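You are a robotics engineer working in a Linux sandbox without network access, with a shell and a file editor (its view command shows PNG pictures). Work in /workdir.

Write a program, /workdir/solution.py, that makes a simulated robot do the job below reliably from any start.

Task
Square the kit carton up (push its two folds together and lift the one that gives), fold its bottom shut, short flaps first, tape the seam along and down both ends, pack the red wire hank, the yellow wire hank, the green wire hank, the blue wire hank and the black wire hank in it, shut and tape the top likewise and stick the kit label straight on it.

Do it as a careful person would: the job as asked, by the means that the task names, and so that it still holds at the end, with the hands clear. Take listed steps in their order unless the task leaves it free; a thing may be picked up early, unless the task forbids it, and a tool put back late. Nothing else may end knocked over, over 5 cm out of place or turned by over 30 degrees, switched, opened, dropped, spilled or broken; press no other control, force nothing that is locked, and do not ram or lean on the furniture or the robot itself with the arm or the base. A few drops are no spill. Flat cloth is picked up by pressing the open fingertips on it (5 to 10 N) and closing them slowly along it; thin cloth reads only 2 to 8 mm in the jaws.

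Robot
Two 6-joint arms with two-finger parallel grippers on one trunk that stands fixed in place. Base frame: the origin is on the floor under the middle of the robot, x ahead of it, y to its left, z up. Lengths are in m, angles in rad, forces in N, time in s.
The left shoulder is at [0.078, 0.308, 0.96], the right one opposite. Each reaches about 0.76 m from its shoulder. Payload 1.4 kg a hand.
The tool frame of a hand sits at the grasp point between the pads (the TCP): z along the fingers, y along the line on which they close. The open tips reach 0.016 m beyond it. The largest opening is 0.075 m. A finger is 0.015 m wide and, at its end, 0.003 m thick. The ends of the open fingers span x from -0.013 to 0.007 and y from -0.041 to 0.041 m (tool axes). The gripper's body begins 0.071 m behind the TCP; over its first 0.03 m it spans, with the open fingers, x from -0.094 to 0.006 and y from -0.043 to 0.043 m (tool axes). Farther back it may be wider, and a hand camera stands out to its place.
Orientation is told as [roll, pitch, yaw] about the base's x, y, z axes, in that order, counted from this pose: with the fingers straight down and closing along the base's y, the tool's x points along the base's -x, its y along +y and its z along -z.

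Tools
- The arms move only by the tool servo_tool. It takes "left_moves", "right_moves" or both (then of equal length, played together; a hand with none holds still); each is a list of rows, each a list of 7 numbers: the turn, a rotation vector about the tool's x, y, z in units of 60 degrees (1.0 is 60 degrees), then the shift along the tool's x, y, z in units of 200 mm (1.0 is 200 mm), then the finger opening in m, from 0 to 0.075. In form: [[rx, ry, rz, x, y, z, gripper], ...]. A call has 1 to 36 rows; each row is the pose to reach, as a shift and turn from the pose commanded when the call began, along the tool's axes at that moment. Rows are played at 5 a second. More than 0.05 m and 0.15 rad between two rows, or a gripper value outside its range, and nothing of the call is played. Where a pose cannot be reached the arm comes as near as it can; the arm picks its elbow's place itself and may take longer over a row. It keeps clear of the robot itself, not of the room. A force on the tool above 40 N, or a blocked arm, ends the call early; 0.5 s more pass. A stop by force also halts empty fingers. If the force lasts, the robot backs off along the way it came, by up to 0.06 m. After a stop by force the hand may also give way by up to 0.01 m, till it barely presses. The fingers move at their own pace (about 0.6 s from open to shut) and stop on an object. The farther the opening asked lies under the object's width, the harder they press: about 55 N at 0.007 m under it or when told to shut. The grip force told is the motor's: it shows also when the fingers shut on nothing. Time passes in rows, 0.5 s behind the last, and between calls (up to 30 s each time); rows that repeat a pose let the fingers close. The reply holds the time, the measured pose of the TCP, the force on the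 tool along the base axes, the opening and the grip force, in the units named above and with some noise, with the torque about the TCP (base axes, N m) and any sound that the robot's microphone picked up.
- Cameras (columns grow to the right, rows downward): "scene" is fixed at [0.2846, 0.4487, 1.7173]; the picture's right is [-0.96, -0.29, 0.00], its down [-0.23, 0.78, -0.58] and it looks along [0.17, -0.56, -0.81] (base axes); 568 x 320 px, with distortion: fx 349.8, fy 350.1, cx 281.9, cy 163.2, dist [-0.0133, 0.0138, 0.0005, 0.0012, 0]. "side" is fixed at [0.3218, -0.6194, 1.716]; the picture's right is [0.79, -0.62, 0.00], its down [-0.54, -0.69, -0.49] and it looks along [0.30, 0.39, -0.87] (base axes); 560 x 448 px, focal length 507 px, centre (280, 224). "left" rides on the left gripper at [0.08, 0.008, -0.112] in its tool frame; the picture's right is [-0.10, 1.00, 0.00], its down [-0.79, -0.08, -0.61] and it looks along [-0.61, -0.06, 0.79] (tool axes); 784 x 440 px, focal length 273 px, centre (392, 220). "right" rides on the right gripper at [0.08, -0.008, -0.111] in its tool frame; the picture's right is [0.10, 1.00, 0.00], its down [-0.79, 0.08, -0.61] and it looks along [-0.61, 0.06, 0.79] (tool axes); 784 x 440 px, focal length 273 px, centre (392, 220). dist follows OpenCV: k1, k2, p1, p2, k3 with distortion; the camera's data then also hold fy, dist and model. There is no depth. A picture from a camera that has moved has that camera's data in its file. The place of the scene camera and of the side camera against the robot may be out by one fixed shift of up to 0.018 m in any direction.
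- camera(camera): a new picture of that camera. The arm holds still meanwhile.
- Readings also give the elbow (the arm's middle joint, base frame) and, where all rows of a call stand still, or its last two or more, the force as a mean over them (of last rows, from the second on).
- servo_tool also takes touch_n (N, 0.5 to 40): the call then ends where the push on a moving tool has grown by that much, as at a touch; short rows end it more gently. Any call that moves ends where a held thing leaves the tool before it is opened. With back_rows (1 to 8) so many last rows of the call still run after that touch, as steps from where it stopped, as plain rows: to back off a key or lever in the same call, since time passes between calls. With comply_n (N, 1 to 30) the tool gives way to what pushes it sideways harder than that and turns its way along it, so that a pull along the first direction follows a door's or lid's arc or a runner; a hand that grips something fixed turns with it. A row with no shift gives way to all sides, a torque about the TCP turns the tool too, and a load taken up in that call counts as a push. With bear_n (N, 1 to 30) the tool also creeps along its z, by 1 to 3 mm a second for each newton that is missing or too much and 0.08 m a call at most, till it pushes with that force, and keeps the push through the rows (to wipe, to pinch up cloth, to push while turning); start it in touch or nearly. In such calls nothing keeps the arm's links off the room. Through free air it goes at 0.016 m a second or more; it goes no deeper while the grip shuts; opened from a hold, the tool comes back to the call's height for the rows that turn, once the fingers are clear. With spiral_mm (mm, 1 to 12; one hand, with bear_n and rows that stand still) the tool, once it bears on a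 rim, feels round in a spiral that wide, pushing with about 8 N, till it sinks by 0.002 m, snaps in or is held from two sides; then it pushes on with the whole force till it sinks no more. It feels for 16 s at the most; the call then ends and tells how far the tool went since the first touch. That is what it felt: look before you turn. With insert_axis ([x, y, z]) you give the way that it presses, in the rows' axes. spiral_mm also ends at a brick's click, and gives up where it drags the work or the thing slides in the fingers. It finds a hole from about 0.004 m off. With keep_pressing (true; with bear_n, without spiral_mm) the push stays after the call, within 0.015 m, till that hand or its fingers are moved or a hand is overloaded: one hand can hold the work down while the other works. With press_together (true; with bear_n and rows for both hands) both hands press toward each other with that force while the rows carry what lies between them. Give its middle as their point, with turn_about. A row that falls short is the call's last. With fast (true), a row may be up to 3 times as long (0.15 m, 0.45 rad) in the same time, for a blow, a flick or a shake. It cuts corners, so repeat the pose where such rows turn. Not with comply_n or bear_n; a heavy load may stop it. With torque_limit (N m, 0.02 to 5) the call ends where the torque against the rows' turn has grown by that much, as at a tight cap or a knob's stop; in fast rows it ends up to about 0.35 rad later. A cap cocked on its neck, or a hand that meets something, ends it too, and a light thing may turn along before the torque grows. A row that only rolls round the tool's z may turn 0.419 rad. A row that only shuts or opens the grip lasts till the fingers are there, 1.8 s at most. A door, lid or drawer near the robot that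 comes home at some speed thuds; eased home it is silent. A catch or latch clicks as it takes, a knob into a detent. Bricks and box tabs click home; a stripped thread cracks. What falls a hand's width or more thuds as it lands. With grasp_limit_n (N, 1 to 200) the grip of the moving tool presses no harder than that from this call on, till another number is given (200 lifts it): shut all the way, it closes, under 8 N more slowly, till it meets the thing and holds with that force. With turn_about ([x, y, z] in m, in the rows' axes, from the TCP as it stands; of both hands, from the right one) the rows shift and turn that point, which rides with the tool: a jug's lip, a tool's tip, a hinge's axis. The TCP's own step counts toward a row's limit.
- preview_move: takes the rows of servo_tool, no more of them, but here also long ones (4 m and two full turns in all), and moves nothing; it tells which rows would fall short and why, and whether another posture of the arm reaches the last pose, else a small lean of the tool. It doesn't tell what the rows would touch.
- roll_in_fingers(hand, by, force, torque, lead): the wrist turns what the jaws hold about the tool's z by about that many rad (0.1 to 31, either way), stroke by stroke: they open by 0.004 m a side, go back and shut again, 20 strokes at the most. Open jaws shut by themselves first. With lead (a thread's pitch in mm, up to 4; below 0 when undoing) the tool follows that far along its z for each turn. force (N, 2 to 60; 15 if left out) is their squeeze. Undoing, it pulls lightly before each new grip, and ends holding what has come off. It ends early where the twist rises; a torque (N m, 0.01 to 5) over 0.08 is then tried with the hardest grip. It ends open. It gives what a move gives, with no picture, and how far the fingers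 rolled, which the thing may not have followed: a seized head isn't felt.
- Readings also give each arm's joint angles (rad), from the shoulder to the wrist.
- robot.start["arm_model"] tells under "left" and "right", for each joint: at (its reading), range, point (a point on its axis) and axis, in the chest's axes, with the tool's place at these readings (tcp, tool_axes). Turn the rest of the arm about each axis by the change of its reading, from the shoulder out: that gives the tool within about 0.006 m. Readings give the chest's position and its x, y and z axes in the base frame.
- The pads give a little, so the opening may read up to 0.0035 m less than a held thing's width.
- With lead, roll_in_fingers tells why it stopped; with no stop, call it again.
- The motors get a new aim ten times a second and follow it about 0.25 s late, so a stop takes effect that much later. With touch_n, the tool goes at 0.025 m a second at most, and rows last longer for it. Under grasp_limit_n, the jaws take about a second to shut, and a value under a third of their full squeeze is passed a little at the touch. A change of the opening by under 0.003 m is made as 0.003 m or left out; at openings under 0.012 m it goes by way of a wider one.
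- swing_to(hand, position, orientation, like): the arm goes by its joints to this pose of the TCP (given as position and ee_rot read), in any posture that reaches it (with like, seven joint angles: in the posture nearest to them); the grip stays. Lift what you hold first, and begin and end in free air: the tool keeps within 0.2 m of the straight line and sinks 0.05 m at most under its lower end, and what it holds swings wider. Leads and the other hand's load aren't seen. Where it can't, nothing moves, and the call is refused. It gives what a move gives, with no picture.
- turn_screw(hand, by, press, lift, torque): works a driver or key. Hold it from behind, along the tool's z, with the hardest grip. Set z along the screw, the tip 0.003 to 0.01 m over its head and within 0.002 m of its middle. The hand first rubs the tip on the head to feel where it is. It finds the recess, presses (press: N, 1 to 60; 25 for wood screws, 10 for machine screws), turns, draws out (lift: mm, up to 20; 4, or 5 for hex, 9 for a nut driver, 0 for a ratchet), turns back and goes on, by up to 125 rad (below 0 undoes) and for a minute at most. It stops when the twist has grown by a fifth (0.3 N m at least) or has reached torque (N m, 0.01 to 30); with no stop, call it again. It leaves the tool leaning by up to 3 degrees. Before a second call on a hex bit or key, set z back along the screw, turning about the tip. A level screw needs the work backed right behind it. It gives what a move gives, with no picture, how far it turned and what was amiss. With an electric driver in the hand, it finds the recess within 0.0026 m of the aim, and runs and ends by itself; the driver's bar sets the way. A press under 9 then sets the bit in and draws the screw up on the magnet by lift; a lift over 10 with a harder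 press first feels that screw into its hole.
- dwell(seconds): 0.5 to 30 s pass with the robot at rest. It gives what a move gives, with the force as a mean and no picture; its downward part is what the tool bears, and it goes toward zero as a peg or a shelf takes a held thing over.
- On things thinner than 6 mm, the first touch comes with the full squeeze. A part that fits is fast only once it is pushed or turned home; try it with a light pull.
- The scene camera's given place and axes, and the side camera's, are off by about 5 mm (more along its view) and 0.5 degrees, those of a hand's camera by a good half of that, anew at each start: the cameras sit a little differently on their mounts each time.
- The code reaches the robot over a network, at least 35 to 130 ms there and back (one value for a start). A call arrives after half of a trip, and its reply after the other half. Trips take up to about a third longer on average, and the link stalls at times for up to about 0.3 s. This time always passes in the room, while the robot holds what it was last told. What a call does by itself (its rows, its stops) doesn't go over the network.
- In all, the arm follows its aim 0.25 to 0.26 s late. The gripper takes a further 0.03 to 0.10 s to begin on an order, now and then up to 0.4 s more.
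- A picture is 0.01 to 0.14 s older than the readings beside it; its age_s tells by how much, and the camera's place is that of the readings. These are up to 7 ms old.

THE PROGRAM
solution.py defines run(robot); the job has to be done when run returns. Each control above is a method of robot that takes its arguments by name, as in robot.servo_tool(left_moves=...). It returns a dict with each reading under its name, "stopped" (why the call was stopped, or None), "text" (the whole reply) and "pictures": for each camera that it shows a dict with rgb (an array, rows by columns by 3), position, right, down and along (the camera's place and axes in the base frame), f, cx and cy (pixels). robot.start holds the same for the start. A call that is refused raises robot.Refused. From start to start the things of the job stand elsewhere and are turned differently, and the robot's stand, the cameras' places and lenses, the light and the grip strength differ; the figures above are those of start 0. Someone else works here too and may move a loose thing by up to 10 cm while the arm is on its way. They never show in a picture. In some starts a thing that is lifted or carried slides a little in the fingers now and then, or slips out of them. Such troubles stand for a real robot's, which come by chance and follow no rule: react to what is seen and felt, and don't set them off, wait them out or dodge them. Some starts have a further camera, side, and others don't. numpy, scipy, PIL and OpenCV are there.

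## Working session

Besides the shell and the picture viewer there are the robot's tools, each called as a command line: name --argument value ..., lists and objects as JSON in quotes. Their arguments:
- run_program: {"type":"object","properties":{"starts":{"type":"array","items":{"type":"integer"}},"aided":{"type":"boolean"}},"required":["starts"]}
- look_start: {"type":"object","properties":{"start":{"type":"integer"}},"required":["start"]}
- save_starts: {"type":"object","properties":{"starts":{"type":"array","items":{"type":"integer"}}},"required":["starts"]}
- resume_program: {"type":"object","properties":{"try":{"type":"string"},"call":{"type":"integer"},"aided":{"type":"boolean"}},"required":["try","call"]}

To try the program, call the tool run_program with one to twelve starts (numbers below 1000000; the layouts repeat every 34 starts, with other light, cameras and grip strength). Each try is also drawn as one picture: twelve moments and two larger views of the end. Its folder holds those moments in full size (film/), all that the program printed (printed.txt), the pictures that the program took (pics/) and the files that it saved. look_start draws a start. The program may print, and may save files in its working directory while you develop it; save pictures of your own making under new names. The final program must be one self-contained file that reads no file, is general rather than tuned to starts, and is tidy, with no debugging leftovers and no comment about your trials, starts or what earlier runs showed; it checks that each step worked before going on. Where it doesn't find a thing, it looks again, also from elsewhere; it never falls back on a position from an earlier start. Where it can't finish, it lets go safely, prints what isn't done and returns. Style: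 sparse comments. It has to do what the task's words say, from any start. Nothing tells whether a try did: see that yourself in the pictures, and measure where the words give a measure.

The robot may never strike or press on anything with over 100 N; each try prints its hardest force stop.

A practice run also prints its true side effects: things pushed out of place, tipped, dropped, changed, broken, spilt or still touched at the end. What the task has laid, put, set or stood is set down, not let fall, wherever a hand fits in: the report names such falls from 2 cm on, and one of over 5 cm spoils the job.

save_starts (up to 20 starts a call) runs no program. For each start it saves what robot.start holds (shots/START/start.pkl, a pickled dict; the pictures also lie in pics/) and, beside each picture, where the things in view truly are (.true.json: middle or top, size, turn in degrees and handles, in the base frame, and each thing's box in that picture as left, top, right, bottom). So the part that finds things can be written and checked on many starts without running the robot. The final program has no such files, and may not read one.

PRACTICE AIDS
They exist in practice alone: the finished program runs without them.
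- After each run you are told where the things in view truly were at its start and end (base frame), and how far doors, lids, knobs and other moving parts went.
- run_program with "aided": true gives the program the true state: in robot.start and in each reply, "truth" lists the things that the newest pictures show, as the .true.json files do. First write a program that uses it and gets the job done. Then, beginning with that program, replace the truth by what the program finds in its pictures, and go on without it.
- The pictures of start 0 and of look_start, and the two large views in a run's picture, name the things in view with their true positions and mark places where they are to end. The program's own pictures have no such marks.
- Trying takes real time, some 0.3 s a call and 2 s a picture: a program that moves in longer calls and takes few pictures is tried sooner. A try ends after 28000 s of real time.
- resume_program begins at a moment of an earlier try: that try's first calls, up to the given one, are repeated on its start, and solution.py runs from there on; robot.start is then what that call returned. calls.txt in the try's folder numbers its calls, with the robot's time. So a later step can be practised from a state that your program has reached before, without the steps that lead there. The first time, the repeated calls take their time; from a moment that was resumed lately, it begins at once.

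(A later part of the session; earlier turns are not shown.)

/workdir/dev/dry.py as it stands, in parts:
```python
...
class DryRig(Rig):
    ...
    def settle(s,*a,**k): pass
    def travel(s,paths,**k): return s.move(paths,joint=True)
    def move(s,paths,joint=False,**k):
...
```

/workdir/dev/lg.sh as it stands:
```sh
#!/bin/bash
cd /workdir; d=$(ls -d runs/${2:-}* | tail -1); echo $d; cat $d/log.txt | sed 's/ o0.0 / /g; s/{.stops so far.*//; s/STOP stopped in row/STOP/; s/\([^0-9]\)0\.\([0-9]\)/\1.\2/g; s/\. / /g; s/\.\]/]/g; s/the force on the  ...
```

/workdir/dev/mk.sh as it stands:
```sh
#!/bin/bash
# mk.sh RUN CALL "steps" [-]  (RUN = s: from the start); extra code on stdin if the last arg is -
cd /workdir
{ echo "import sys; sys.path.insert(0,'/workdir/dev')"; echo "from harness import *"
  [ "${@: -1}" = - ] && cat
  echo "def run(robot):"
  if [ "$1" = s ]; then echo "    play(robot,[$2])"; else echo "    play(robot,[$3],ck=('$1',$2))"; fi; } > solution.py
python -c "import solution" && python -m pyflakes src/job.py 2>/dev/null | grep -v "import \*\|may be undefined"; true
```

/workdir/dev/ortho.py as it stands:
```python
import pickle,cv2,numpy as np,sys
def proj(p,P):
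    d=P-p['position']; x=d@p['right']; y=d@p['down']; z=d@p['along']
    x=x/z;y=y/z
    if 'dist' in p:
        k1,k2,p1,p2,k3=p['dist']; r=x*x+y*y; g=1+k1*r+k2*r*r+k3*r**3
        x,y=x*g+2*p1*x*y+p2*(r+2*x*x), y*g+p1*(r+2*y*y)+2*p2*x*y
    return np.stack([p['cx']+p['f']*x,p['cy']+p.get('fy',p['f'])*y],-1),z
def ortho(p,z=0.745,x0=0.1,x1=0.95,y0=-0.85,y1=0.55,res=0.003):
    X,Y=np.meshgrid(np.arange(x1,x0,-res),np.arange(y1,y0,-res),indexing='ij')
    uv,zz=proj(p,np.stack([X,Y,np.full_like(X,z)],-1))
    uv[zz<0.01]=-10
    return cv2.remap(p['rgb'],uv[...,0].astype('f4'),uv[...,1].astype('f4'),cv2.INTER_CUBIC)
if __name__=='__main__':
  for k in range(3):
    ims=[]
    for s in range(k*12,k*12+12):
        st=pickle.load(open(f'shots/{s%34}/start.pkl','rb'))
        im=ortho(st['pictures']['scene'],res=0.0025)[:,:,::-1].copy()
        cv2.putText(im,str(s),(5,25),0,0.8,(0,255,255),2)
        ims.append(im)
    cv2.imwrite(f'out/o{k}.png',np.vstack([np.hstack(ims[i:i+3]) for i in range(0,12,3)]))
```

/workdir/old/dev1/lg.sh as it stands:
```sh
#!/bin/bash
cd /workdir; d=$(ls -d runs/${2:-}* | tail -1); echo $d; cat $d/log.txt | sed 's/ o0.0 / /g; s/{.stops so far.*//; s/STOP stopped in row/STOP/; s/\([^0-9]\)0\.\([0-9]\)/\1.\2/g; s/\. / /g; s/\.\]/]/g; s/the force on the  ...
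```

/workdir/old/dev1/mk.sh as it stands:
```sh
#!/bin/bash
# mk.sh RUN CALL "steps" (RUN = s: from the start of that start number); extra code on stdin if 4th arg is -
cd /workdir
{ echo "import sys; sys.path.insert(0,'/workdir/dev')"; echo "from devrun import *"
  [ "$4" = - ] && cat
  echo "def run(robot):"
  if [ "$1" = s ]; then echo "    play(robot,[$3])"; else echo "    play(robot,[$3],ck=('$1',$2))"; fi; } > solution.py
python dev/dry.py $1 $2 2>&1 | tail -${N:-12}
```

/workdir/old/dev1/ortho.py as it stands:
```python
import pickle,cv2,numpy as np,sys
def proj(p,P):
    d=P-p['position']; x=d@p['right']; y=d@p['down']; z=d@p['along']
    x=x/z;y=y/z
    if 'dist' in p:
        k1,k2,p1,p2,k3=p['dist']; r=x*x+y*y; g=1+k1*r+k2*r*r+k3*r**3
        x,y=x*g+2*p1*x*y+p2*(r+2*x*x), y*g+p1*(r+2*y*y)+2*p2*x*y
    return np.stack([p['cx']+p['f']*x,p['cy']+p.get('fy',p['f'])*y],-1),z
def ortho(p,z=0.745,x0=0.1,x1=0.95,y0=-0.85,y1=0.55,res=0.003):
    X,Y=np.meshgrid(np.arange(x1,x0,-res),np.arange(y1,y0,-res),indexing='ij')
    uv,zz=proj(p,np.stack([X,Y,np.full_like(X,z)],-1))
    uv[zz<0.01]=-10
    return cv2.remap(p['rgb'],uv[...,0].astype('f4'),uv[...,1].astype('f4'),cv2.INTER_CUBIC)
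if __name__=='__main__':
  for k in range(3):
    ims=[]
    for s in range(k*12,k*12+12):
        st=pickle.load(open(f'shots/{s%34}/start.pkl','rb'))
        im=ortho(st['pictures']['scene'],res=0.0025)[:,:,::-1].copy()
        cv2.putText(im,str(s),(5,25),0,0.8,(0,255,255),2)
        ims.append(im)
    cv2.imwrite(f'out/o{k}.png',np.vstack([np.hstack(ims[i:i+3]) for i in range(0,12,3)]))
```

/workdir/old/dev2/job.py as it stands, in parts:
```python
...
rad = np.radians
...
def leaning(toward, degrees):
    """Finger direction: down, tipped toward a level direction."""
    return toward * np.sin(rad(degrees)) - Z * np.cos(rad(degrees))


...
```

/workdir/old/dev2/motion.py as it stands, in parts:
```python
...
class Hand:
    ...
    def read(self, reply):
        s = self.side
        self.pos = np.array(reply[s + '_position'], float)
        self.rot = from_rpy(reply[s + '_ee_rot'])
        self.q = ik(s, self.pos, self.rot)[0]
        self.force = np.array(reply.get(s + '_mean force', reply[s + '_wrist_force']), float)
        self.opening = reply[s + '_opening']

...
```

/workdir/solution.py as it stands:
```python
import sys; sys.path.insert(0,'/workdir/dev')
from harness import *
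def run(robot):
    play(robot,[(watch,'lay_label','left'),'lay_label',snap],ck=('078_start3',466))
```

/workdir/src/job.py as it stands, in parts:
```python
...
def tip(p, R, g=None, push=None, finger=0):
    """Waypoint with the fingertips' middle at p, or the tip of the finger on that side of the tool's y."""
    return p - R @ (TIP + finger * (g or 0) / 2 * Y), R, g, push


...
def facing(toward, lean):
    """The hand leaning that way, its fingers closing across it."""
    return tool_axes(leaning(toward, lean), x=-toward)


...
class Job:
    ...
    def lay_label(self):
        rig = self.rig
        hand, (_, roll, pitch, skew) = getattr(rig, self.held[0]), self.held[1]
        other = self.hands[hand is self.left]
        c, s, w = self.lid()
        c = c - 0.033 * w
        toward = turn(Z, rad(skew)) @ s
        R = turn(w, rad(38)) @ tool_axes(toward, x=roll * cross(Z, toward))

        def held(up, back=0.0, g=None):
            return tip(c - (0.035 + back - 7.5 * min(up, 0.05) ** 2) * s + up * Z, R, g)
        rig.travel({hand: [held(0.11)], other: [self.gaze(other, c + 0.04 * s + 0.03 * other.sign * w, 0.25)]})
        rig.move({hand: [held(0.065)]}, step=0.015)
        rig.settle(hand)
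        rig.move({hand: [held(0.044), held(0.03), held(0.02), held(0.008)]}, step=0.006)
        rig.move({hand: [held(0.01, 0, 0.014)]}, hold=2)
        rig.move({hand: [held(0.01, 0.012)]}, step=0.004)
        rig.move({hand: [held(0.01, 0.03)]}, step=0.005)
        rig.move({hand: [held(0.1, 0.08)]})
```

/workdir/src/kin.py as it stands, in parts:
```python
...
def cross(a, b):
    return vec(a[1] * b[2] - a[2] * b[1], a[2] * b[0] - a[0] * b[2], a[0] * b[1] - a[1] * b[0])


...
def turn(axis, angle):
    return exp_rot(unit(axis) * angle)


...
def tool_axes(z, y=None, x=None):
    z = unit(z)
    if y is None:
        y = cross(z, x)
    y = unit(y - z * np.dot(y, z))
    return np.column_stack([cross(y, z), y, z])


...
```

resume_program --try "078_start3" --call 466 --aided true

```text
start 3: the program ran to its end; ended at 752 s after 19 calls; force stops 0; side effects: none; picture: runs/081_start3/film.png
truly, at the start (base frame, m): kit carton middle [0.485, -0.277, 0.742], turned -57.0 degrees; wire hank middle [0.402, -0.073, 0.753], turned -22.0 degrees; kit carton inside top [0.452, -0.298, 0.813], turned -57.0 degrees; wire hank middle [0.43, 0.107, 0.753], turned -36.0 degrees; wire hank middle [0.642, 0.151, 0.753], turned 54.0 degrees; wire hank middle [0.525, 0.229, 0.753], turned 86.0 degrees; wire hank middle [0.505, 0.007, 0.753], turned 0.0 degrees; kit label middle [0.631, -0.012, 0.815], turned -65.0 degrees; kit carton left bottom flap middle [0.404, -0.294, 0.748], turned to 0.0 degrees (shut 90.0, open 0.0); kit carton left wall middle [0.469, -0.252, 0.748], turned to 2.0 degrees (shut 90.0, open 0.0); kit carton front bottom flap middle [0.417, -0.321, 0.742], turned to 0.0 degrees (shut 90.0, open 0.0); kit carton left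 top flap middle [0.533, -0.209, 0.748], turned to 0.0 degrees (shut 90.0, open 0.0); kit carton front top flap middle [0.553, -0.232, 0.742], turned to 0.0 degrees (shut 90.0, open 0.0); kit carton back bottom flap middle [0.494, -0.438, 0.751], turned to 0.0 degrees (shut 90.0, open 0.0); kit carton back wall middle [0.562, -0.394, 0.751], turned to 178.0 degrees (shut 90.0, open 0.0); kit carton back top flap middle [0.63, -0.349, 0.751], turned to 0.0 degrees (shut 90.0, open 0.0)
truly, at the end (base frame, m): kit carton middle [0.333, -0.22, 0.787], turned 156.0 degrees; kit label middle [0.352, -0.194, 0.835], turned -112.0 degrees; kit carton front top flap middle [0.348, -0.187, 0.833], turned to 90.3 degrees (shut 90.0, open 0.0); kit carton back top flap middle [0.382, -0.123, 0.833], turned to 89.7 degrees (shut 90.0, open 0.0); kit carton right top flap middle [0.304, -0.129, 0.829], turned to 90.0 degrees (shut 90.0, open 0.0); kit carton left top flap middle [0.426, -0.182, 0.829], turned to 90.0 degrees (shut 90.0, open 0.0); kit carton right wall middle [0.272, -0.113, 0.788], turned to 91.6 degrees (shut 90.0, open 0.0); kit carton back wall middle [0.396, -0.091, 0.788], turned to 88.4 degrees (shut 90.0, open 0.0); kit carton left wall middle [0.458, -0.197, 0.788], turned to 91.6 degrees (shut 90.0, open 0.0); label feeder middle [0.666, 0.003, 0.777], turned -65.0 degrees
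truly, parts that move: kit carton left bottom flap turns from 90 (shut) to 0 (open) degrees: 0 at the start, 0 to 0 on the way, 0 at the end; kit carton left wall turns from 90 (shut) to 0 (open) degrees: 2 at the start, 2 to 91.6 on the way, 91.6 at the end; kit carton front bottom flap turns from 90 (shut) to 0 (open) degrees: 0 at the start, 0 to 0 on the way, 0 at the end; kit carton left top flap turns from 90 (shut) to 0 (open) degrees: 0 at the start, 0 to 90 on the way, 90 at the end; kit carton front top flap turns from 90 (shut) to 0 (open) degrees: 0 at the start, 0 to 90.3 on the way, 90.3 at the end; kit carton back bottom flap turns from 90 (shut) to 0 (open) degrees: 0 at the start, 0 to 89.9 on the way, 89.9 at the end; kit carton back wall turns from 90 (shut) to 0 (open) degrees: 178 at the start, 88.4 to 178 on the way, 88.4 at the end; kit carton back top flap turns from 90 (shut) to 0 (open) degrees: 0 at the start, 0 to 89.8 on the way, 89.7 at the end
```

```bash
cd /workdir && dev/lg.sh 200; python dev/crop.py 081 0.44 -0.165 0.85 0.1 4 left
```

```text
runs/081_start3
== watch lay_label left
== lay_label
#467 t738.2 lay_label:591  L[.372 .067 1.06 ] F[-6 6 -6] e[-7 91 19][0 0 8] R[.466 -.127 .956] F[6 5 -1] o.0003 e[45 41 0][5 0 1] {'left hand out of reach, approached as far as the arm can': 'row 6 (r
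#468 t739.0 lay_label:591 swing_to R[.467 -.127 .956] F[-1 -2 -2] o.0003 e[1 -1 1][0 0 0]
#469 t739.9 lay_label:591 swing_to L[.372 .067 1.061] F[-1 -1 -0] e[0 0 0][0 0 0]
#471 t742.1 lay_label:592  R[.42 -.169 .91 ] F[5 5 -3] o.0003 e[-1 -1 -1][0 0 0]
#473 t745.5 lay_label:594  R[.404 -.173 .86 ] F[-1 -0 7] o.0003 e[1 0 7][0 -2 -1]
#475 t746.8 lay_label:595  R[.406 -.172 .863] F[3 1 -4] o.014 e[3 0 7][1 -2 -1]
#477 t748.4 lay_label:596  R[.396 -.175 .862] F[6 3 -3] o.0139 e[4 0 7][1 -2 -1]  | C[.449, -.204, .788] yaw-164.0 tilt90
#479 t750.1 lay_label:597  R[.379 -.177 .86 ] F[7 3 -4] o.0139 e[5 4 5][2 -2 -1]  | C[.434, -.204, .79] yaw-164.0 tilt91
#481 t751.8 lay_label:598  R[.345 -.188 .948] F[2 -1 -4] o.0142 e[1 1 3][1 0 0]  | C[.333, -.22, .787] yaw156.0 tilt90
== snap
```

View /workdir/out/a.png

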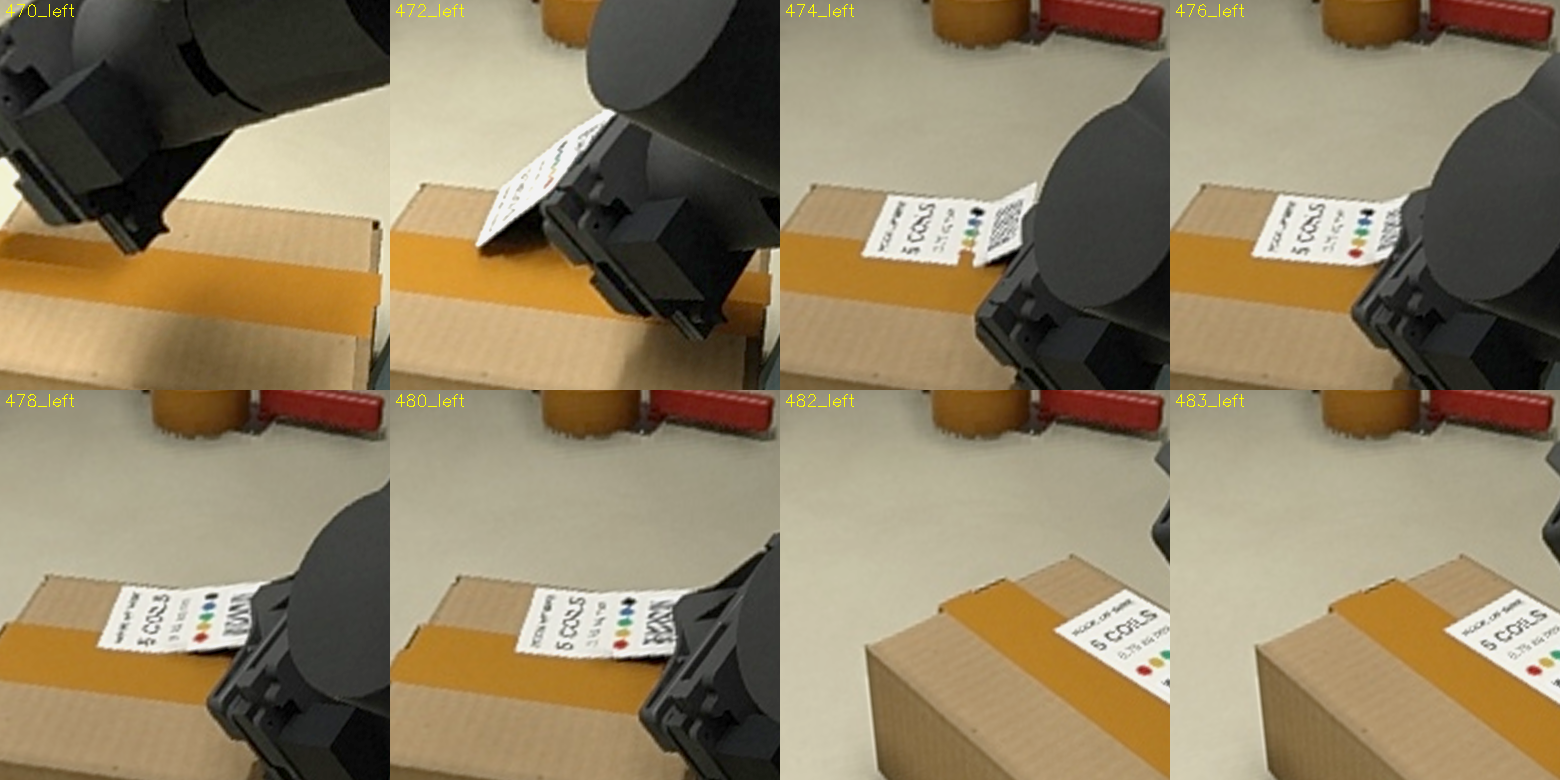

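```bash
cd /workdir && python - <<'E'
p='src/job.py'; s=open(p).read()
i=s.index("        toward = turn(Z, rad(skew)) @ s\n        R = turn(w")
s=s[:i]+"""        toward = turn(Z, rad(skew)) @ s
        R = tool_axes(leaning(toward, 58), x=roll * cross(Z, toward))
        hanging = 0.08 * turn(cross(Z, toward), rad(34)) @ s

        def held(up, back=0.0, g=None):
            return tip(c - (0.035 + back) * s + min(-up / hanging[2], 1) ** 2 * (0.08 * s - hanging * LEVEL) + up * Z, R, g)

        def finger(up, force=0.0):
            return tip(c + 0.075 * s + (0.033 + (0.04 + up) * other.sign) * w + (up + 0.003) * Z, facing(-other.sign * w, 30), 0, -force * Z)
        rig.travel({hand: [held(0.11)]})
        rig.travel({other: [finger(0.1)]})
        rig.move({hand: [held(0.07)], other: [finger(0.015)]}, step=0.015)
        rig.move({other: [finger(0), finger(0, 10)]}, step=0.008)
        rig.settle(hand)
        rig.move({hand: [held(up) for up in (0.045, 0.035, 0.025, 0.015, 0.009)]}, step=0.006)
        rig.move({hand: [held(0.011, 0, 0.014)]}, hold=2)
        rig.move({hand: [held(0.011, 0.012)]}, step=0.004)
        rig.move({hand: [held(0.013, 0.03)]}, step=0.005)
        rig.move({hand: [held(0.03, 0.05)]}, step=0.005)
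        rig.move({hand: [held(0.1, 0.08)]})
        rig.move({other: [finger(0.015), finger(0.1)]})
"""
open(p,'w').write(s)
E
dev/mk.sh 078_start3 466 "(watch,'lay_label','left'),'lay_label',snap"
```

```text
(no output)
```

resume_program --try "078_start3" --call 466 --aided true

```text
start 3: the program ran to its end; ended at 761 s after 25 calls; force stops 0; side effects: kit label is still touched; picture: runs/082_start3/film.png
truly, at the start (base frame, m): kit carton middle [0.485, -0.277, 0.742], turned -57.0 degrees; wire hank middle [0.402, -0.073, 0.753], turned -22.0 degrees; kit carton inside top [0.452, -0.298, 0.813], turned -57.0 degrees; wire hank middle [0.43, 0.107, 0.753], turned -36.0 degrees; wire hank middle [0.642, 0.151, 0.753], turned 54.0 degrees; wire hank middle [0.525, 0.229, 0.753], turned 86.0 degrees; wire hank middle [0.505, 0.007, 0.753], turned 0.0 degrees; kit label middle [0.631, -0.012, 0.815], turned -65.0 degrees; kit carton left bottom flap middle [0.404, -0.294, 0.748], turned to 0.0 degrees (shut 90.0, open 0.0); kit carton left wall middle [0.469, -0.252, 0.748], turned to 2.0 degrees (shut 90.0, open 0.0); kit carton front bottom flap middle [0.417, -0.321, 0.742], turned to 0.0 degrees (shut 90.0, open 0.0); kit carton left top flap middle [0.533, -0.209, 0.748], turned to 0.0 degrees (shut 90.0, open 0.0); kit carton front top flap middle [0.553, -0.232, 0.742], turned to 0.0 degrees (shut 90.0, open 0.0); kit carton back bottom flap middle [0.494, -0.438, 0.751], turned to 0.0 degrees (shut 90.0, open 0.0); kit carton back wall middle [0.562, -0.394, 0.751], turned to 178.0 degrees (shut 90.0, open 0.0); kit carton back top flap middle [0.63, -0.349, 0.751], turned to 0.0 degrees (shut 90.0, open 0.0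)
truly, at the end (base frame, m): kit carton middle [0.456, -0.204, 0.787], turned -166.0 degrees; kit label middle [0.38, -0.188, 0.907], turned -76.0 degrees; kit carton right top flap middle [0.377, -0.151, 0.829], turned to 89.9 degrees (shut 90.0, open 0.0); kit carton front top flap middle [0.448, -0.17, 0.833], turned to 90.3 degrees (shut 90.0, open 0.0); kit carton right wall middle [0.342, -0.158, 0.787], turned to 91.6 degrees (shut 90.0, open 0.0); kit carton back top flap middle [0.434, -0.098, 0.833], turned to 89.8 degrees (shut 90.0, open 0.0); kit carton left top flap middle [0.505, -0.117, 0.829], turned to 89.9 degrees (shut 90.0, open 0.0); kit carton back wall middle [0.426, -0.064, 0.787], turned to 88.4 degrees (shut 90.0, open 0.0); kit carton left wall middle [0.54, -0.109, 0.787], turned to 91.6 degrees (shut 90.0, open 0.0); kit carton front bottom flap middle [0.448, -0.17, 0.742], turned to 89.9 degrees (shut 90.0, open 0.0); kit carton back bottom flap middle [0.434, -0.098, 0.742], turned to 89.9 degrees (shut 90.0, open 0.0); label feeder middle [0.666, 0.003, 0.777], turned -65.0 degrees
truly, parts that move: kit carton left bottom flap turns from 90 (shut) to 0 (open) degrees: 0 at the start, 0 to 0 on the way, 0 at the end; kit carton left wall turns from 90 (shut) to 0 (open) degrees: 2 at the start, 2 to 91.6 on the way, 91.6 at the end; kit carton front bottom flap turns from 90 (shut) to 0 (open) degrees: 0 at the start, 0 to 89.9 on the way, 89.9 at the end; kit carton left top flap turns from 90 (shut) to 0 (open) degrees: 0 at the start, 0 to 90 on the way, 89.9 at the end; kit carton front top flap turns from 90 (shut) to 0 (open) degrees: 0 at the start, 0 to 90.3 on the way, 90.3 at the end; kit carton back bottom flap turns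 from 90 (shut) to 0 (open) degrees: 0 at the start, 0 to 89.9 on the way, 89.9 at the end; kit carton back wall turns from 90 (shut) to 0 (open) degrees: 178 at the start, 88.4 to 178 on the way, 88.4 at the end; kit carton back top flap turns from 90 (shut) to 0 (open) degrees: 0 at the start, 0 to 89.8 on the way, 89.8 at the end
```

```bash
cd /workdir && dev/lg.sh 200; python dev/crop.py 082 0.43 -0.165 0.85 0.08 5 left 474-500
```

```text
runs/082_start3
== watch lay_label left
== lay_label
#467 t738.6 lay_label:595  R[.413 -.177 .953] F[7 6 -0] o.0003 e[0 0 -1][0 0 0]  | FTF=90 KBF=90 KTF=90 LTF=90 LW=92 RTF=90 RW=92 C[.457, -.202, .787] yaw-165.0 tilt90
#469 t741.3 lay_label:596  L[.467 .035 .944] F[-11 7 -4] e[-5 3 -7][1 2 0]
#471 t744.1 lay_label:597  L[.492 -.047 .86 ] F[-15 10 -1] e[-3 2 -6][1 1 0] R[.413 -.176 .914] F[0 -0 5] o.0003 e[0 1 0][0 0 0]
#473 t746.0 lay_label:598  L[.497 -.059 .85 ] F[-3 3 12] e[-2 5 -1][1 1 0]  | C[.456, -.205, .788] yaw-167.0 tilt90
#475 t749.6 lay_label:600  R[.404 -.175 .859] F[0 0 7] o.0003 e[1 -1 6][0 -1 -1]
#477 t750.9 lay_label:601  R[.402 -.178 .858] F[3 2 -4] o.0142 e[-1 -3 2][-1 -1 -1]
#479 t752.5 lay_label:602  R[.389 -.18 .854] F[6 4 -6] o.0142 e[-2 -3 -2][-1 0 0]
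#481 t754.2 lay_label:603  R[.373 -.184 .855] F[5 3 -6] o.0142 e[-1 -2 -2][0 0 0]
#483 t756.2 lay_label:604  R[.36 -.191 .872] F[6 4 -5] o.0142 e[-1 -2 -3][0 0 0]
#485 t757.7 lay_label:605  R[.338 -.197 .947] F[2 -3 -4] o.0142 e[1 1 3][1 -1 0]
#487 t760.3 lay_label:606  L[.473 .032 .955] F[12 -6 3] e[1 -1 4][0 -1 0]
== snap
#490 cam right  | FBF=90
```

View /workdir/out/a.png

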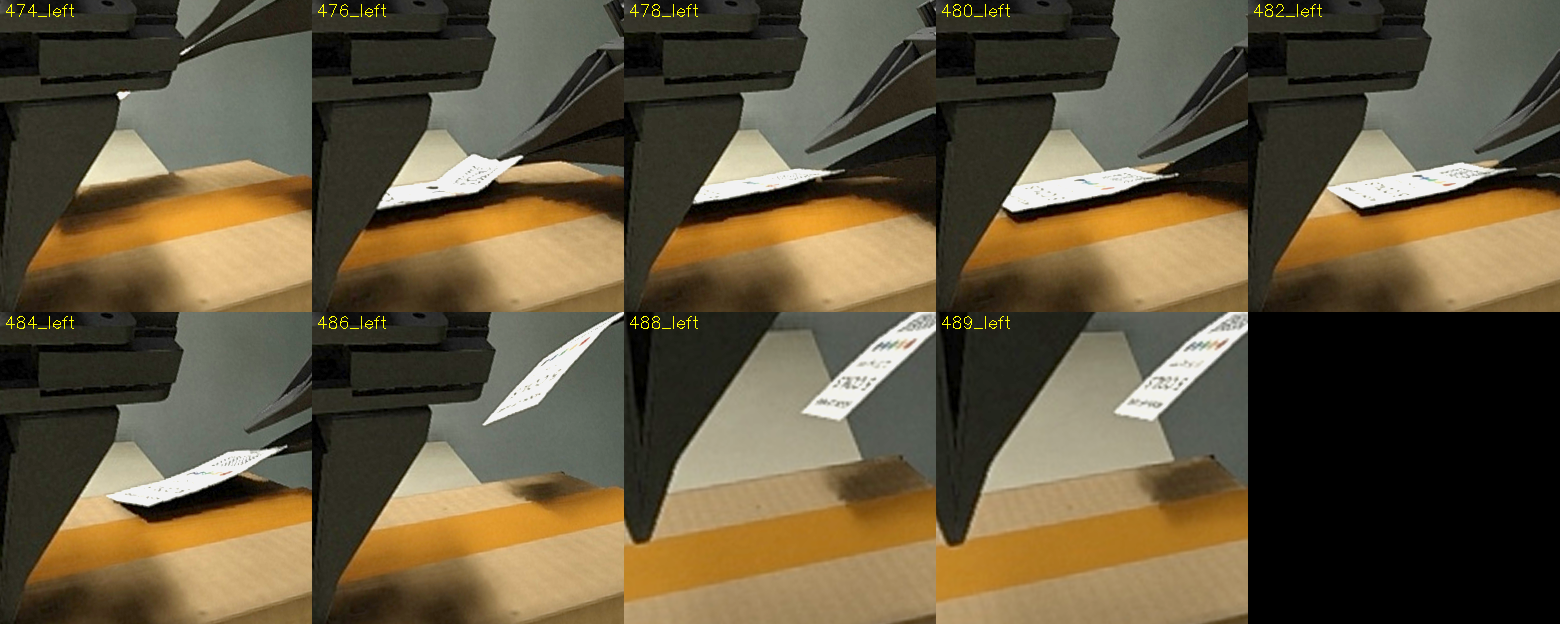

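```bash
cd /workdir; wc -l src/*.py; cat dev/mk.sh; cat src/kin.py
```

```text
  606 src/job.py
  163 src/kin.py
  176 src/motion.py
  531 src/see.py
 1476 total
#!/bin/bash
# mk.sh RUN CALL "steps" [-]  (RUN = s: from the start); extra code on stdin if the last arg is -
cd /workdir
{ echo "import sys; sys.path.insert(0,'/workdir/dev')"; echo "from harness import *"
  [ "${@: -1}" = - ] && cat
  echo "def run(robot):"
  if [ "$1" = s ]; then echo "    play(robot,[$2])"; else echo "    play(robot,[$3],ck=('$1',$2))"; fi; } > solution.py
python -c "import solution" && python -m pyflakes src/job.py 2>/dev/null | grep -v "import \*\|may be undefined"; true
import cv2
import numpy as np
from scipy.spatial.transform import Rotation

X, Y, Z = np.eye(3)
LEVEL = X + Y
DOWN = np.diag([-1.0, 1.0, -1.0])
TABLE = 0.74
rad = np.radians


class Failed(Exception):
    pass


def vec(*a):
    return np.array(a, float)


def norm(v):
    return float(np.linalg.norm(v))


def unit(v):
    return np.asarray(v, float) / (norm(v) + 1e-12)


def wrap(a, period=2 * np.pi):
    return (a + period / 2) % period - period / 2


def az(angle):
    return vec(np.cos(angle), np.sin(angle), 0)


def heading(v):
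    return float(np.arctan2(v[1], v[0]))


def at_height(p, z):
    return vec(p[0], p[1], z)


def cross(a, b):
    return vec(a[1] * b[2] - a[2] * b[1], a[2] * b[0] - a[0] * b[2], a[0] * b[1] - a[1] * b[0])


def exp_rot(rv):
    return cv2.Rodrigues(np.asarray(rv, float))[0]


def log_rot(R):
    return Rotation.from_matrix(R).as_rotvec()


def turn(axis, angle):
    return exp_rot(unit(axis) * angle)


def from_rpy(rpy):
    return Rotation.from_euler('xyz', rpy).as_matrix() @ DOWN


def to_rpy(R):
    return Rotation.from_matrix(R @ DOWN).as_euler('xyz')


def tool_axes(z, y=None, x=None):
    z = unit(z)
    if y is None:
        y = cross(z, x)
    y = unit(y - z * np.dot(y, z))
    return np.column_stack([cross(y, z), y, z])


def leaning(toward, degrees):
    """Finger direction: down, tipped toward a level direction."""
    return toward * np.sin(rad(degrees)) - Z * np.cos(rad(degrees))


SIDES = {'left': 1, 'right': -1}
UPPER, FORE, FORE_BEND, WRIST = 0.264, 0.25224, 0.24017, 0.074
WRIST_TO_TCP = vec(0.044, 0.0, 0.1663)
Q_LOW = vec(-2.58, -1.536, 0.035, -1.536, -1.536, -2.06)
Q_HIGH = vec(2.58, 2.059, 3.054, 1.536, 1.536, 2.06)
FLEX = vec(0, 0.027, 0, 0.055, 0.08, 0)


def levers(q):
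    """The lever of the hand's weight about each joint."""
    pitch = q[1] + q[2] + q[3]
    wrist = (WRIST + 0.06 * np.cos(q[4])) * np.sin(pitch) + 0.012 * np.cos(pitch)
    elbow = wrist + FORE * np.sin(q[1] + q[2] - FORE_BEND)
    return vec(0, elbow + UPPER * np.sin(q[1]), elbow, wrist, 0.06 * np.sin(q[4]) * np.cos(pitch), 0)


class Arm:
    """Kinematics in the motors' angles: as read, or with errors (six joint offsets and a shift) as they truly are."""

    def __init__(self, side, errors=None):
        self.base, self.offset, self.flex = vec(0.06, 0.3 * SIDES[side], 0.96), np.zeros(6), 0
        if errors is not None:
            self.offset, self.flex = errors[:6] - 0.25 * FLEX * np.eye(6)[1], FLEX
            self.base = self.base + errors[6:] + errors[3] * vec(0.24, 0, -0.044) + errors[4] * 0.13 * Y

    def true(self, q):
        return q + self.offset + self.flex * levers(q)

    def chain(self, q):
        """Shoulder, elbow, two wrist points, the TCP and the tool's axes."""
        q = self.true(q)
        out = az(q[0])
        pts = [self.base + 0.02 * out]
        pitch = q[1] + q[2] + q[3]
        for length, a in ((UPPER, q[1]), (FORE, q[1] + q[2] - FORE_BEND), (WRIST, pitch)):
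            pts.append(pts[-1] + length * (np.sin(a) * out + np.cos(a) * Z))
        R = exp_rot(Z * q[0]) @ exp_rot(Y * pitch) @ exp_rot(X * q[4]) @ exp_rot(Z * q[5])
        return pts + [pts[-1] + R @ WRIST_TO_TCP], R

    def tcp(self, q):
        pts, R = self.chain(q)
        return pts[4], R

    def ik(self, p, R):
        """Joint angles and their least distance from a limit (below 0: out of reach)."""
        w = p - R @ WRIST_TO_TCP - self.base
        yaw = heading(w)
        M = exp_rot(-Z * yaw) @ R
        pitch = np.arctan2(M[0, 2], M[2, 2]) % (2 * np.pi)
        r = np.hypot(w[0], w[1]) - 0.02 - WRIST * np.sin(pitch)
        h = w[2] - WRIST * np.cos(pitch)
        d = np.hypot(r, h)
        bend = np.arccos(min(max((d * d - UPPER ** 2 - FORE ** 2) / (2 * UPPER * FORE), -1), 1))
        q1 = np.arctan2(r, h) - np.arctan2(FORE * np.sin(bend), UPPER + FORE * np.cos(bend))
        q2 = bend + FORE_BEND
        q = vec(yaw, q1, q2, wrap(pitch - q1 - q2), -np.arcsin(min(max(M[1, 2], -1), 1)),
                np.arctan2(M[1, 0], M[1, 1])) - self.offset
        q -= self.flex * levers(q)
        return q, min((q - Q_LOW).min(), (Q_HIGH - q).min(), 8 * (UPPER + FORE - d))

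    def outward(self, p):
        return unit((p - self.base) * LEVEL)

    def eased(self, p, R, most=0.45, spare=0.03):
        """R, pitched outward just as far as the arm needs to reach p."""
        across = cross(Z, self.outward(p))
        best, best_margin = R, self.ik(p, R)[1]
        for angle in np.arange(0.02, most, 0.02):
            if best_margin >= spare:
                break
            pitched = turn(across, -angle) @ R
            margin = self.ik(p, pitched)[1]
            if margin > best_margin + 0.005:
                best, best_margin = pitched, margin
        return best

    def jacobian(self, q):
        pts, R = self.chain(q)
        q = self.true(q)
        across = cross(Z, az(q[0]))
        axes = [Z, across, across, across, (R @ turn(Z, -q[5]))[:, 0], R[:, 2]]
        pivots = [self.base, *pts[:4], pts[3]]
        return np.array([[*cross(a, pts[4] - c), *a] for a, c in zip(axes, pivots)]).T
```

```bash
cd /workdir; cat src/motion.py
```

```text
from kin import *

DRY_FRICTION = vec(0.006, -0.004, 0.019, 0.020, 0.0175, 0.017)
LOAD_FRICTION = vec(0, 0.08, 0, 0.09, 0.07, 0)
BIAS = vec(0, -0.001, -0.004, 0, 0, 0)
STIFFNESS = vec(80, 80, 80, 10, 10, 10)
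OPEN = 0.075


class Hand:
    """One arm: its goal (p, R, g), the joint command that makes up for friction and load, and the readings."""

    def __init__(self, side, reply):
        self.side, self.sign = side, SIDES[side]
        self.told, self.arm = Arm(side), Arm(side)
        self.g, self.weight = OPEN, None
        self.read(reply)
        self.resync()
        self.exact = True

    def read(self, reply):
        s = self.side
        self.q = self.told.ik(vec(*reply[s + '_position']), from_rpy(reply[s + '_ee_rot']))[0]
        self.pos, self.rot = self.arm.tcp(self.q)
        self.force = vec(*reply.get(s + '_mean force', reply[s + '_wrist_force']))
        self.opening = reply[s + '_opening']

    def resync(self):
        self.p, self.R = self.pos, self.rot
        self.goal, self.command = self.q.copy(), self.q.copy()
        self.slack, self.push = np.zeros((2, 6))
        self.exact = False

    def calibrate(self, errors):
        self.arm = Arm(self.side, errors)
        self.p, self.R = self.arm.tcp(self.goal)
        self.pos, self.rot = self.arm.tcp(self.q)

    def friction(self, q):
        """How far each joint stays behind its command."""
        return DRY_FRICTION + LOAD_FRICTION * np.abs(levers(q)) * (1.2 if self.weight else 1)

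    def sag(self, q, push=np.zeros(6)):
        """Joint offsets that carry what the hand holds and give a push at the TCP."""
        if self.weight:
            newtons, centre = self.weight
            push = push + np.r_[newtons * Z, cross(self.arm.tcp(q)[1] @ centre, newtons * Z)]
        return self.arm.jacobian(q).T @ push / STIFFNESS + BIAS


def blend(a, b, t):
    return a[0] + (b[0] - a[0]) * t, a[1] @ exp_rot(log_rot(a[1].T @ b[1]) * t), b[2], a[3] + (b[3] - a[3]) * t


def steps_between(a, b, step, swing):
    return max(norm(b[0] - a[0]) / step, norm(log_rot(a[1].T @ b[1])) / swing)


class Rig:
    def __init__(self, robot):
        self.robot = robot
        self.left, self.right = self.hands = Hand('left', robot.start), Hand('right', robot.start)
        self.heard = ''

    def call(self, name, **args):
        reply = getattr(self.robot, name)(**args)
        if 'left_position' in reply:
            self.left.read(reply)
            self.right.read(reply)
        self.heard += str(reply.get('heard', ''))
        return reply

    def play(self, plans, **options):
        """plans: {hand: [(joint command, opening), ...]}. True if all of it was played."""
        rows = {h: [] for h in plans}
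        last = {h: h.command for h in plans}
        for i in range(len(next(iter(plans.values())))):
            aim = {h: np.clip(plan[i][0], Q_LOW + 0.01, Q_HIGH - 0.01) for h, plan in plans.items()}
            n = int(max(steps_between(h.told.tcp(last[h]), h.told.tcp(aim[h]), 0.046, 0.14) for h in plans)) + 1
            for h in plans:
                rows[h] += [(last[h] + (aim[h] - last[h]) * (k + 1) / n, plans[h][i][1]) for k in range(n)]
            last = aim
        total = len(next(iter(rows.values())))
        size = int(np.ceil(total / np.ceil(total / 36)))
        for first in range(0, total, size):
            moves = {}
            for h in plans:
                p0, R0 = h.told.tcp(h.command)
                poses = [(*h.told.tcp(q), g) for q, g in rows[h][first:first + size]]
                moves[h.side + '_moves'] = [np.r_[log_rot(R0.T @ R) * 3 / np.pi, R0.T @ (p - p0) * 5, g].tolist()
                                            for p, R, g in poses]
            reply = self.call('servo_tool', **moves, **options)
            for h in plans:
                h.command, h.g = rows[h][first:first + size][-1]
            if reply['stopped'] or 'out of reach' in reply['text']:
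                for h in self.hands if reply['stopped'] else plans:
                    h.resync()
                    if not reply['stopped']:
                        self.swing(h, h.pos, h.rot)
                return False
        return True

    def move(self, paths, step=0.03, swing=0.12, hold=1, **options):
        """paths: {hand: [(p, R, g[, push]), ...]}, played together; None keeps a value."""
        poses = {h: [(h.p, h.R, h.g, h.push)] for h in paths}
        for i in range(max(map(len, paths.values()))):
            legs = {}
            for h, path in paths.items():
                a = poses[h][-1]
                b = path[i] if i < len(path) else a
                push = np.r_[b[3], np.zeros(6)][:6] if len(b) > 3 and b[3] is not None else np.zeros(6)
                legs[h] = a, (*(old if new is None else new for old, new in zip(a[:3], b)), push)
            n = max(1, int(np.ceil(max(steps_between(a, b, step, swing) for a, b in legs.values()) - 1e-6)))
            for h, (a, b) in legs.items():
                poses[h] += [blend(a, b, (k + 1) / n) for k in range(n)]
        poses = {h: [(p, h.arm.eased(p, R), *rest) for p, R, *rest in v[1:]] for h, v in poses.items()}
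        solved = {h: [h.arm.ik(*pose[:2]) for pose in v] for h, v in poses.items()}
        for h, v in solved.items():
            worst = int(np.argmin([margin for q, margin in v]))
            if v[worst][1] < -0.03:
                raise Failed(f'the {h.side} hand cannot reach {poses[h][worst][0].round(3)} {v[worst][0].round(2)}')
        plans = {h: [] for h in paths}
        for h, v in solved.items():
            for (q, margin), (p, R, g, push) in zip(v, poses[h]):
                friction = h.friction(q)
                h.slack = np.clip(h.slack + 6 * (q - h.goal), -friction, friction)
                h.goal, h.p, h.R, h.push = q, p, R, push
                plans[h].append((q + h.slack + h.sag(q, push), g))
            plans[h] += plans[h][-1:] * hold
        return self.play(plans, **options)

    def travel(self, paths, **options):
        """Like move, but by the joints from waypoint to waypoint, which keeps them within their ranges."""
        dense = {h: [] for h in paths}
        last = {h: (h.p, h.R) for h in paths}
        for i in range(max(map(len, paths.values()))):
            legs = {}
            for h, path in paths.items():
                p, R, g = path[min(i, len(path) - 1)][:3]
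                p, R = last[h][0] if p is None else p, last[h][1] if R is None else R
                legs[h] = h.arm.ik(*last[h])[0], h.arm.ik(p, h.arm.eased(p, R))[0], g
                last[h] = h.arm.tcp(legs[h][1])
            n = int(max(max(steps_between(h.arm.tcp(a), last[h], 0.034, 0.11), np.abs(b - a).max() / 0.2)
                        for h, (a, b, g) in legs.items())) + 1
            for h, (a, b, g) in legs.items():
                dense[h] += [(*h.arm.tcp(a + (b - a) * (k + 1) / n), g) for k in range(n)]
        return self.move(dense, step=0.045, swing=0.14, **options)

    def go(self, hand, p=None, R=None, g=None, push=None, **options):
        return self.move({hand: [(p, R, g, push)]}, **options)

    def settle(self, *hands, tol=0.003, tries=2):
        """In free air, correct the command till the readings meet the goal."""
        for h in hands:
            if not h.exact:
                self.swing(h, h.p, h.R)
        for _ in range(tries):
            plans = {}
            for h in hands:
                if steps_between((h.pos, h.rot), (h.p, h.R), tol, 8 * tol) > 1:
                    miss, friction = h.goal - h.q, 0.9 * h.friction(h.goal)
                    lag = h.command - h.q - h.sag(h.goal)
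                    h.slack = np.where(miss > 0.003, np.maximum(lag, friction),
                                       np.where(miss < -0.003, np.minimum(lag, -friction), h.slack))
                    plans[h] = [(h.goal + h.slack + h.sag(h.goal), h.g)] * 2
            if not plans:
                return
            self.play(plans)

    def swing(self, hand, p, R):
        q = hand.arm.ik(p, R)[0]
        position, axes = hand.told.tcp(q)
        reply = self.call('swing_to', hand=hand.side, position=position.tolist(), orientation=to_rpy(axes).tolist())
        hand.resync()
        if not reply['stopped']:
            hand.p, hand.R, hand.goal, hand.command, hand.exact = p, R, q, q, True
```

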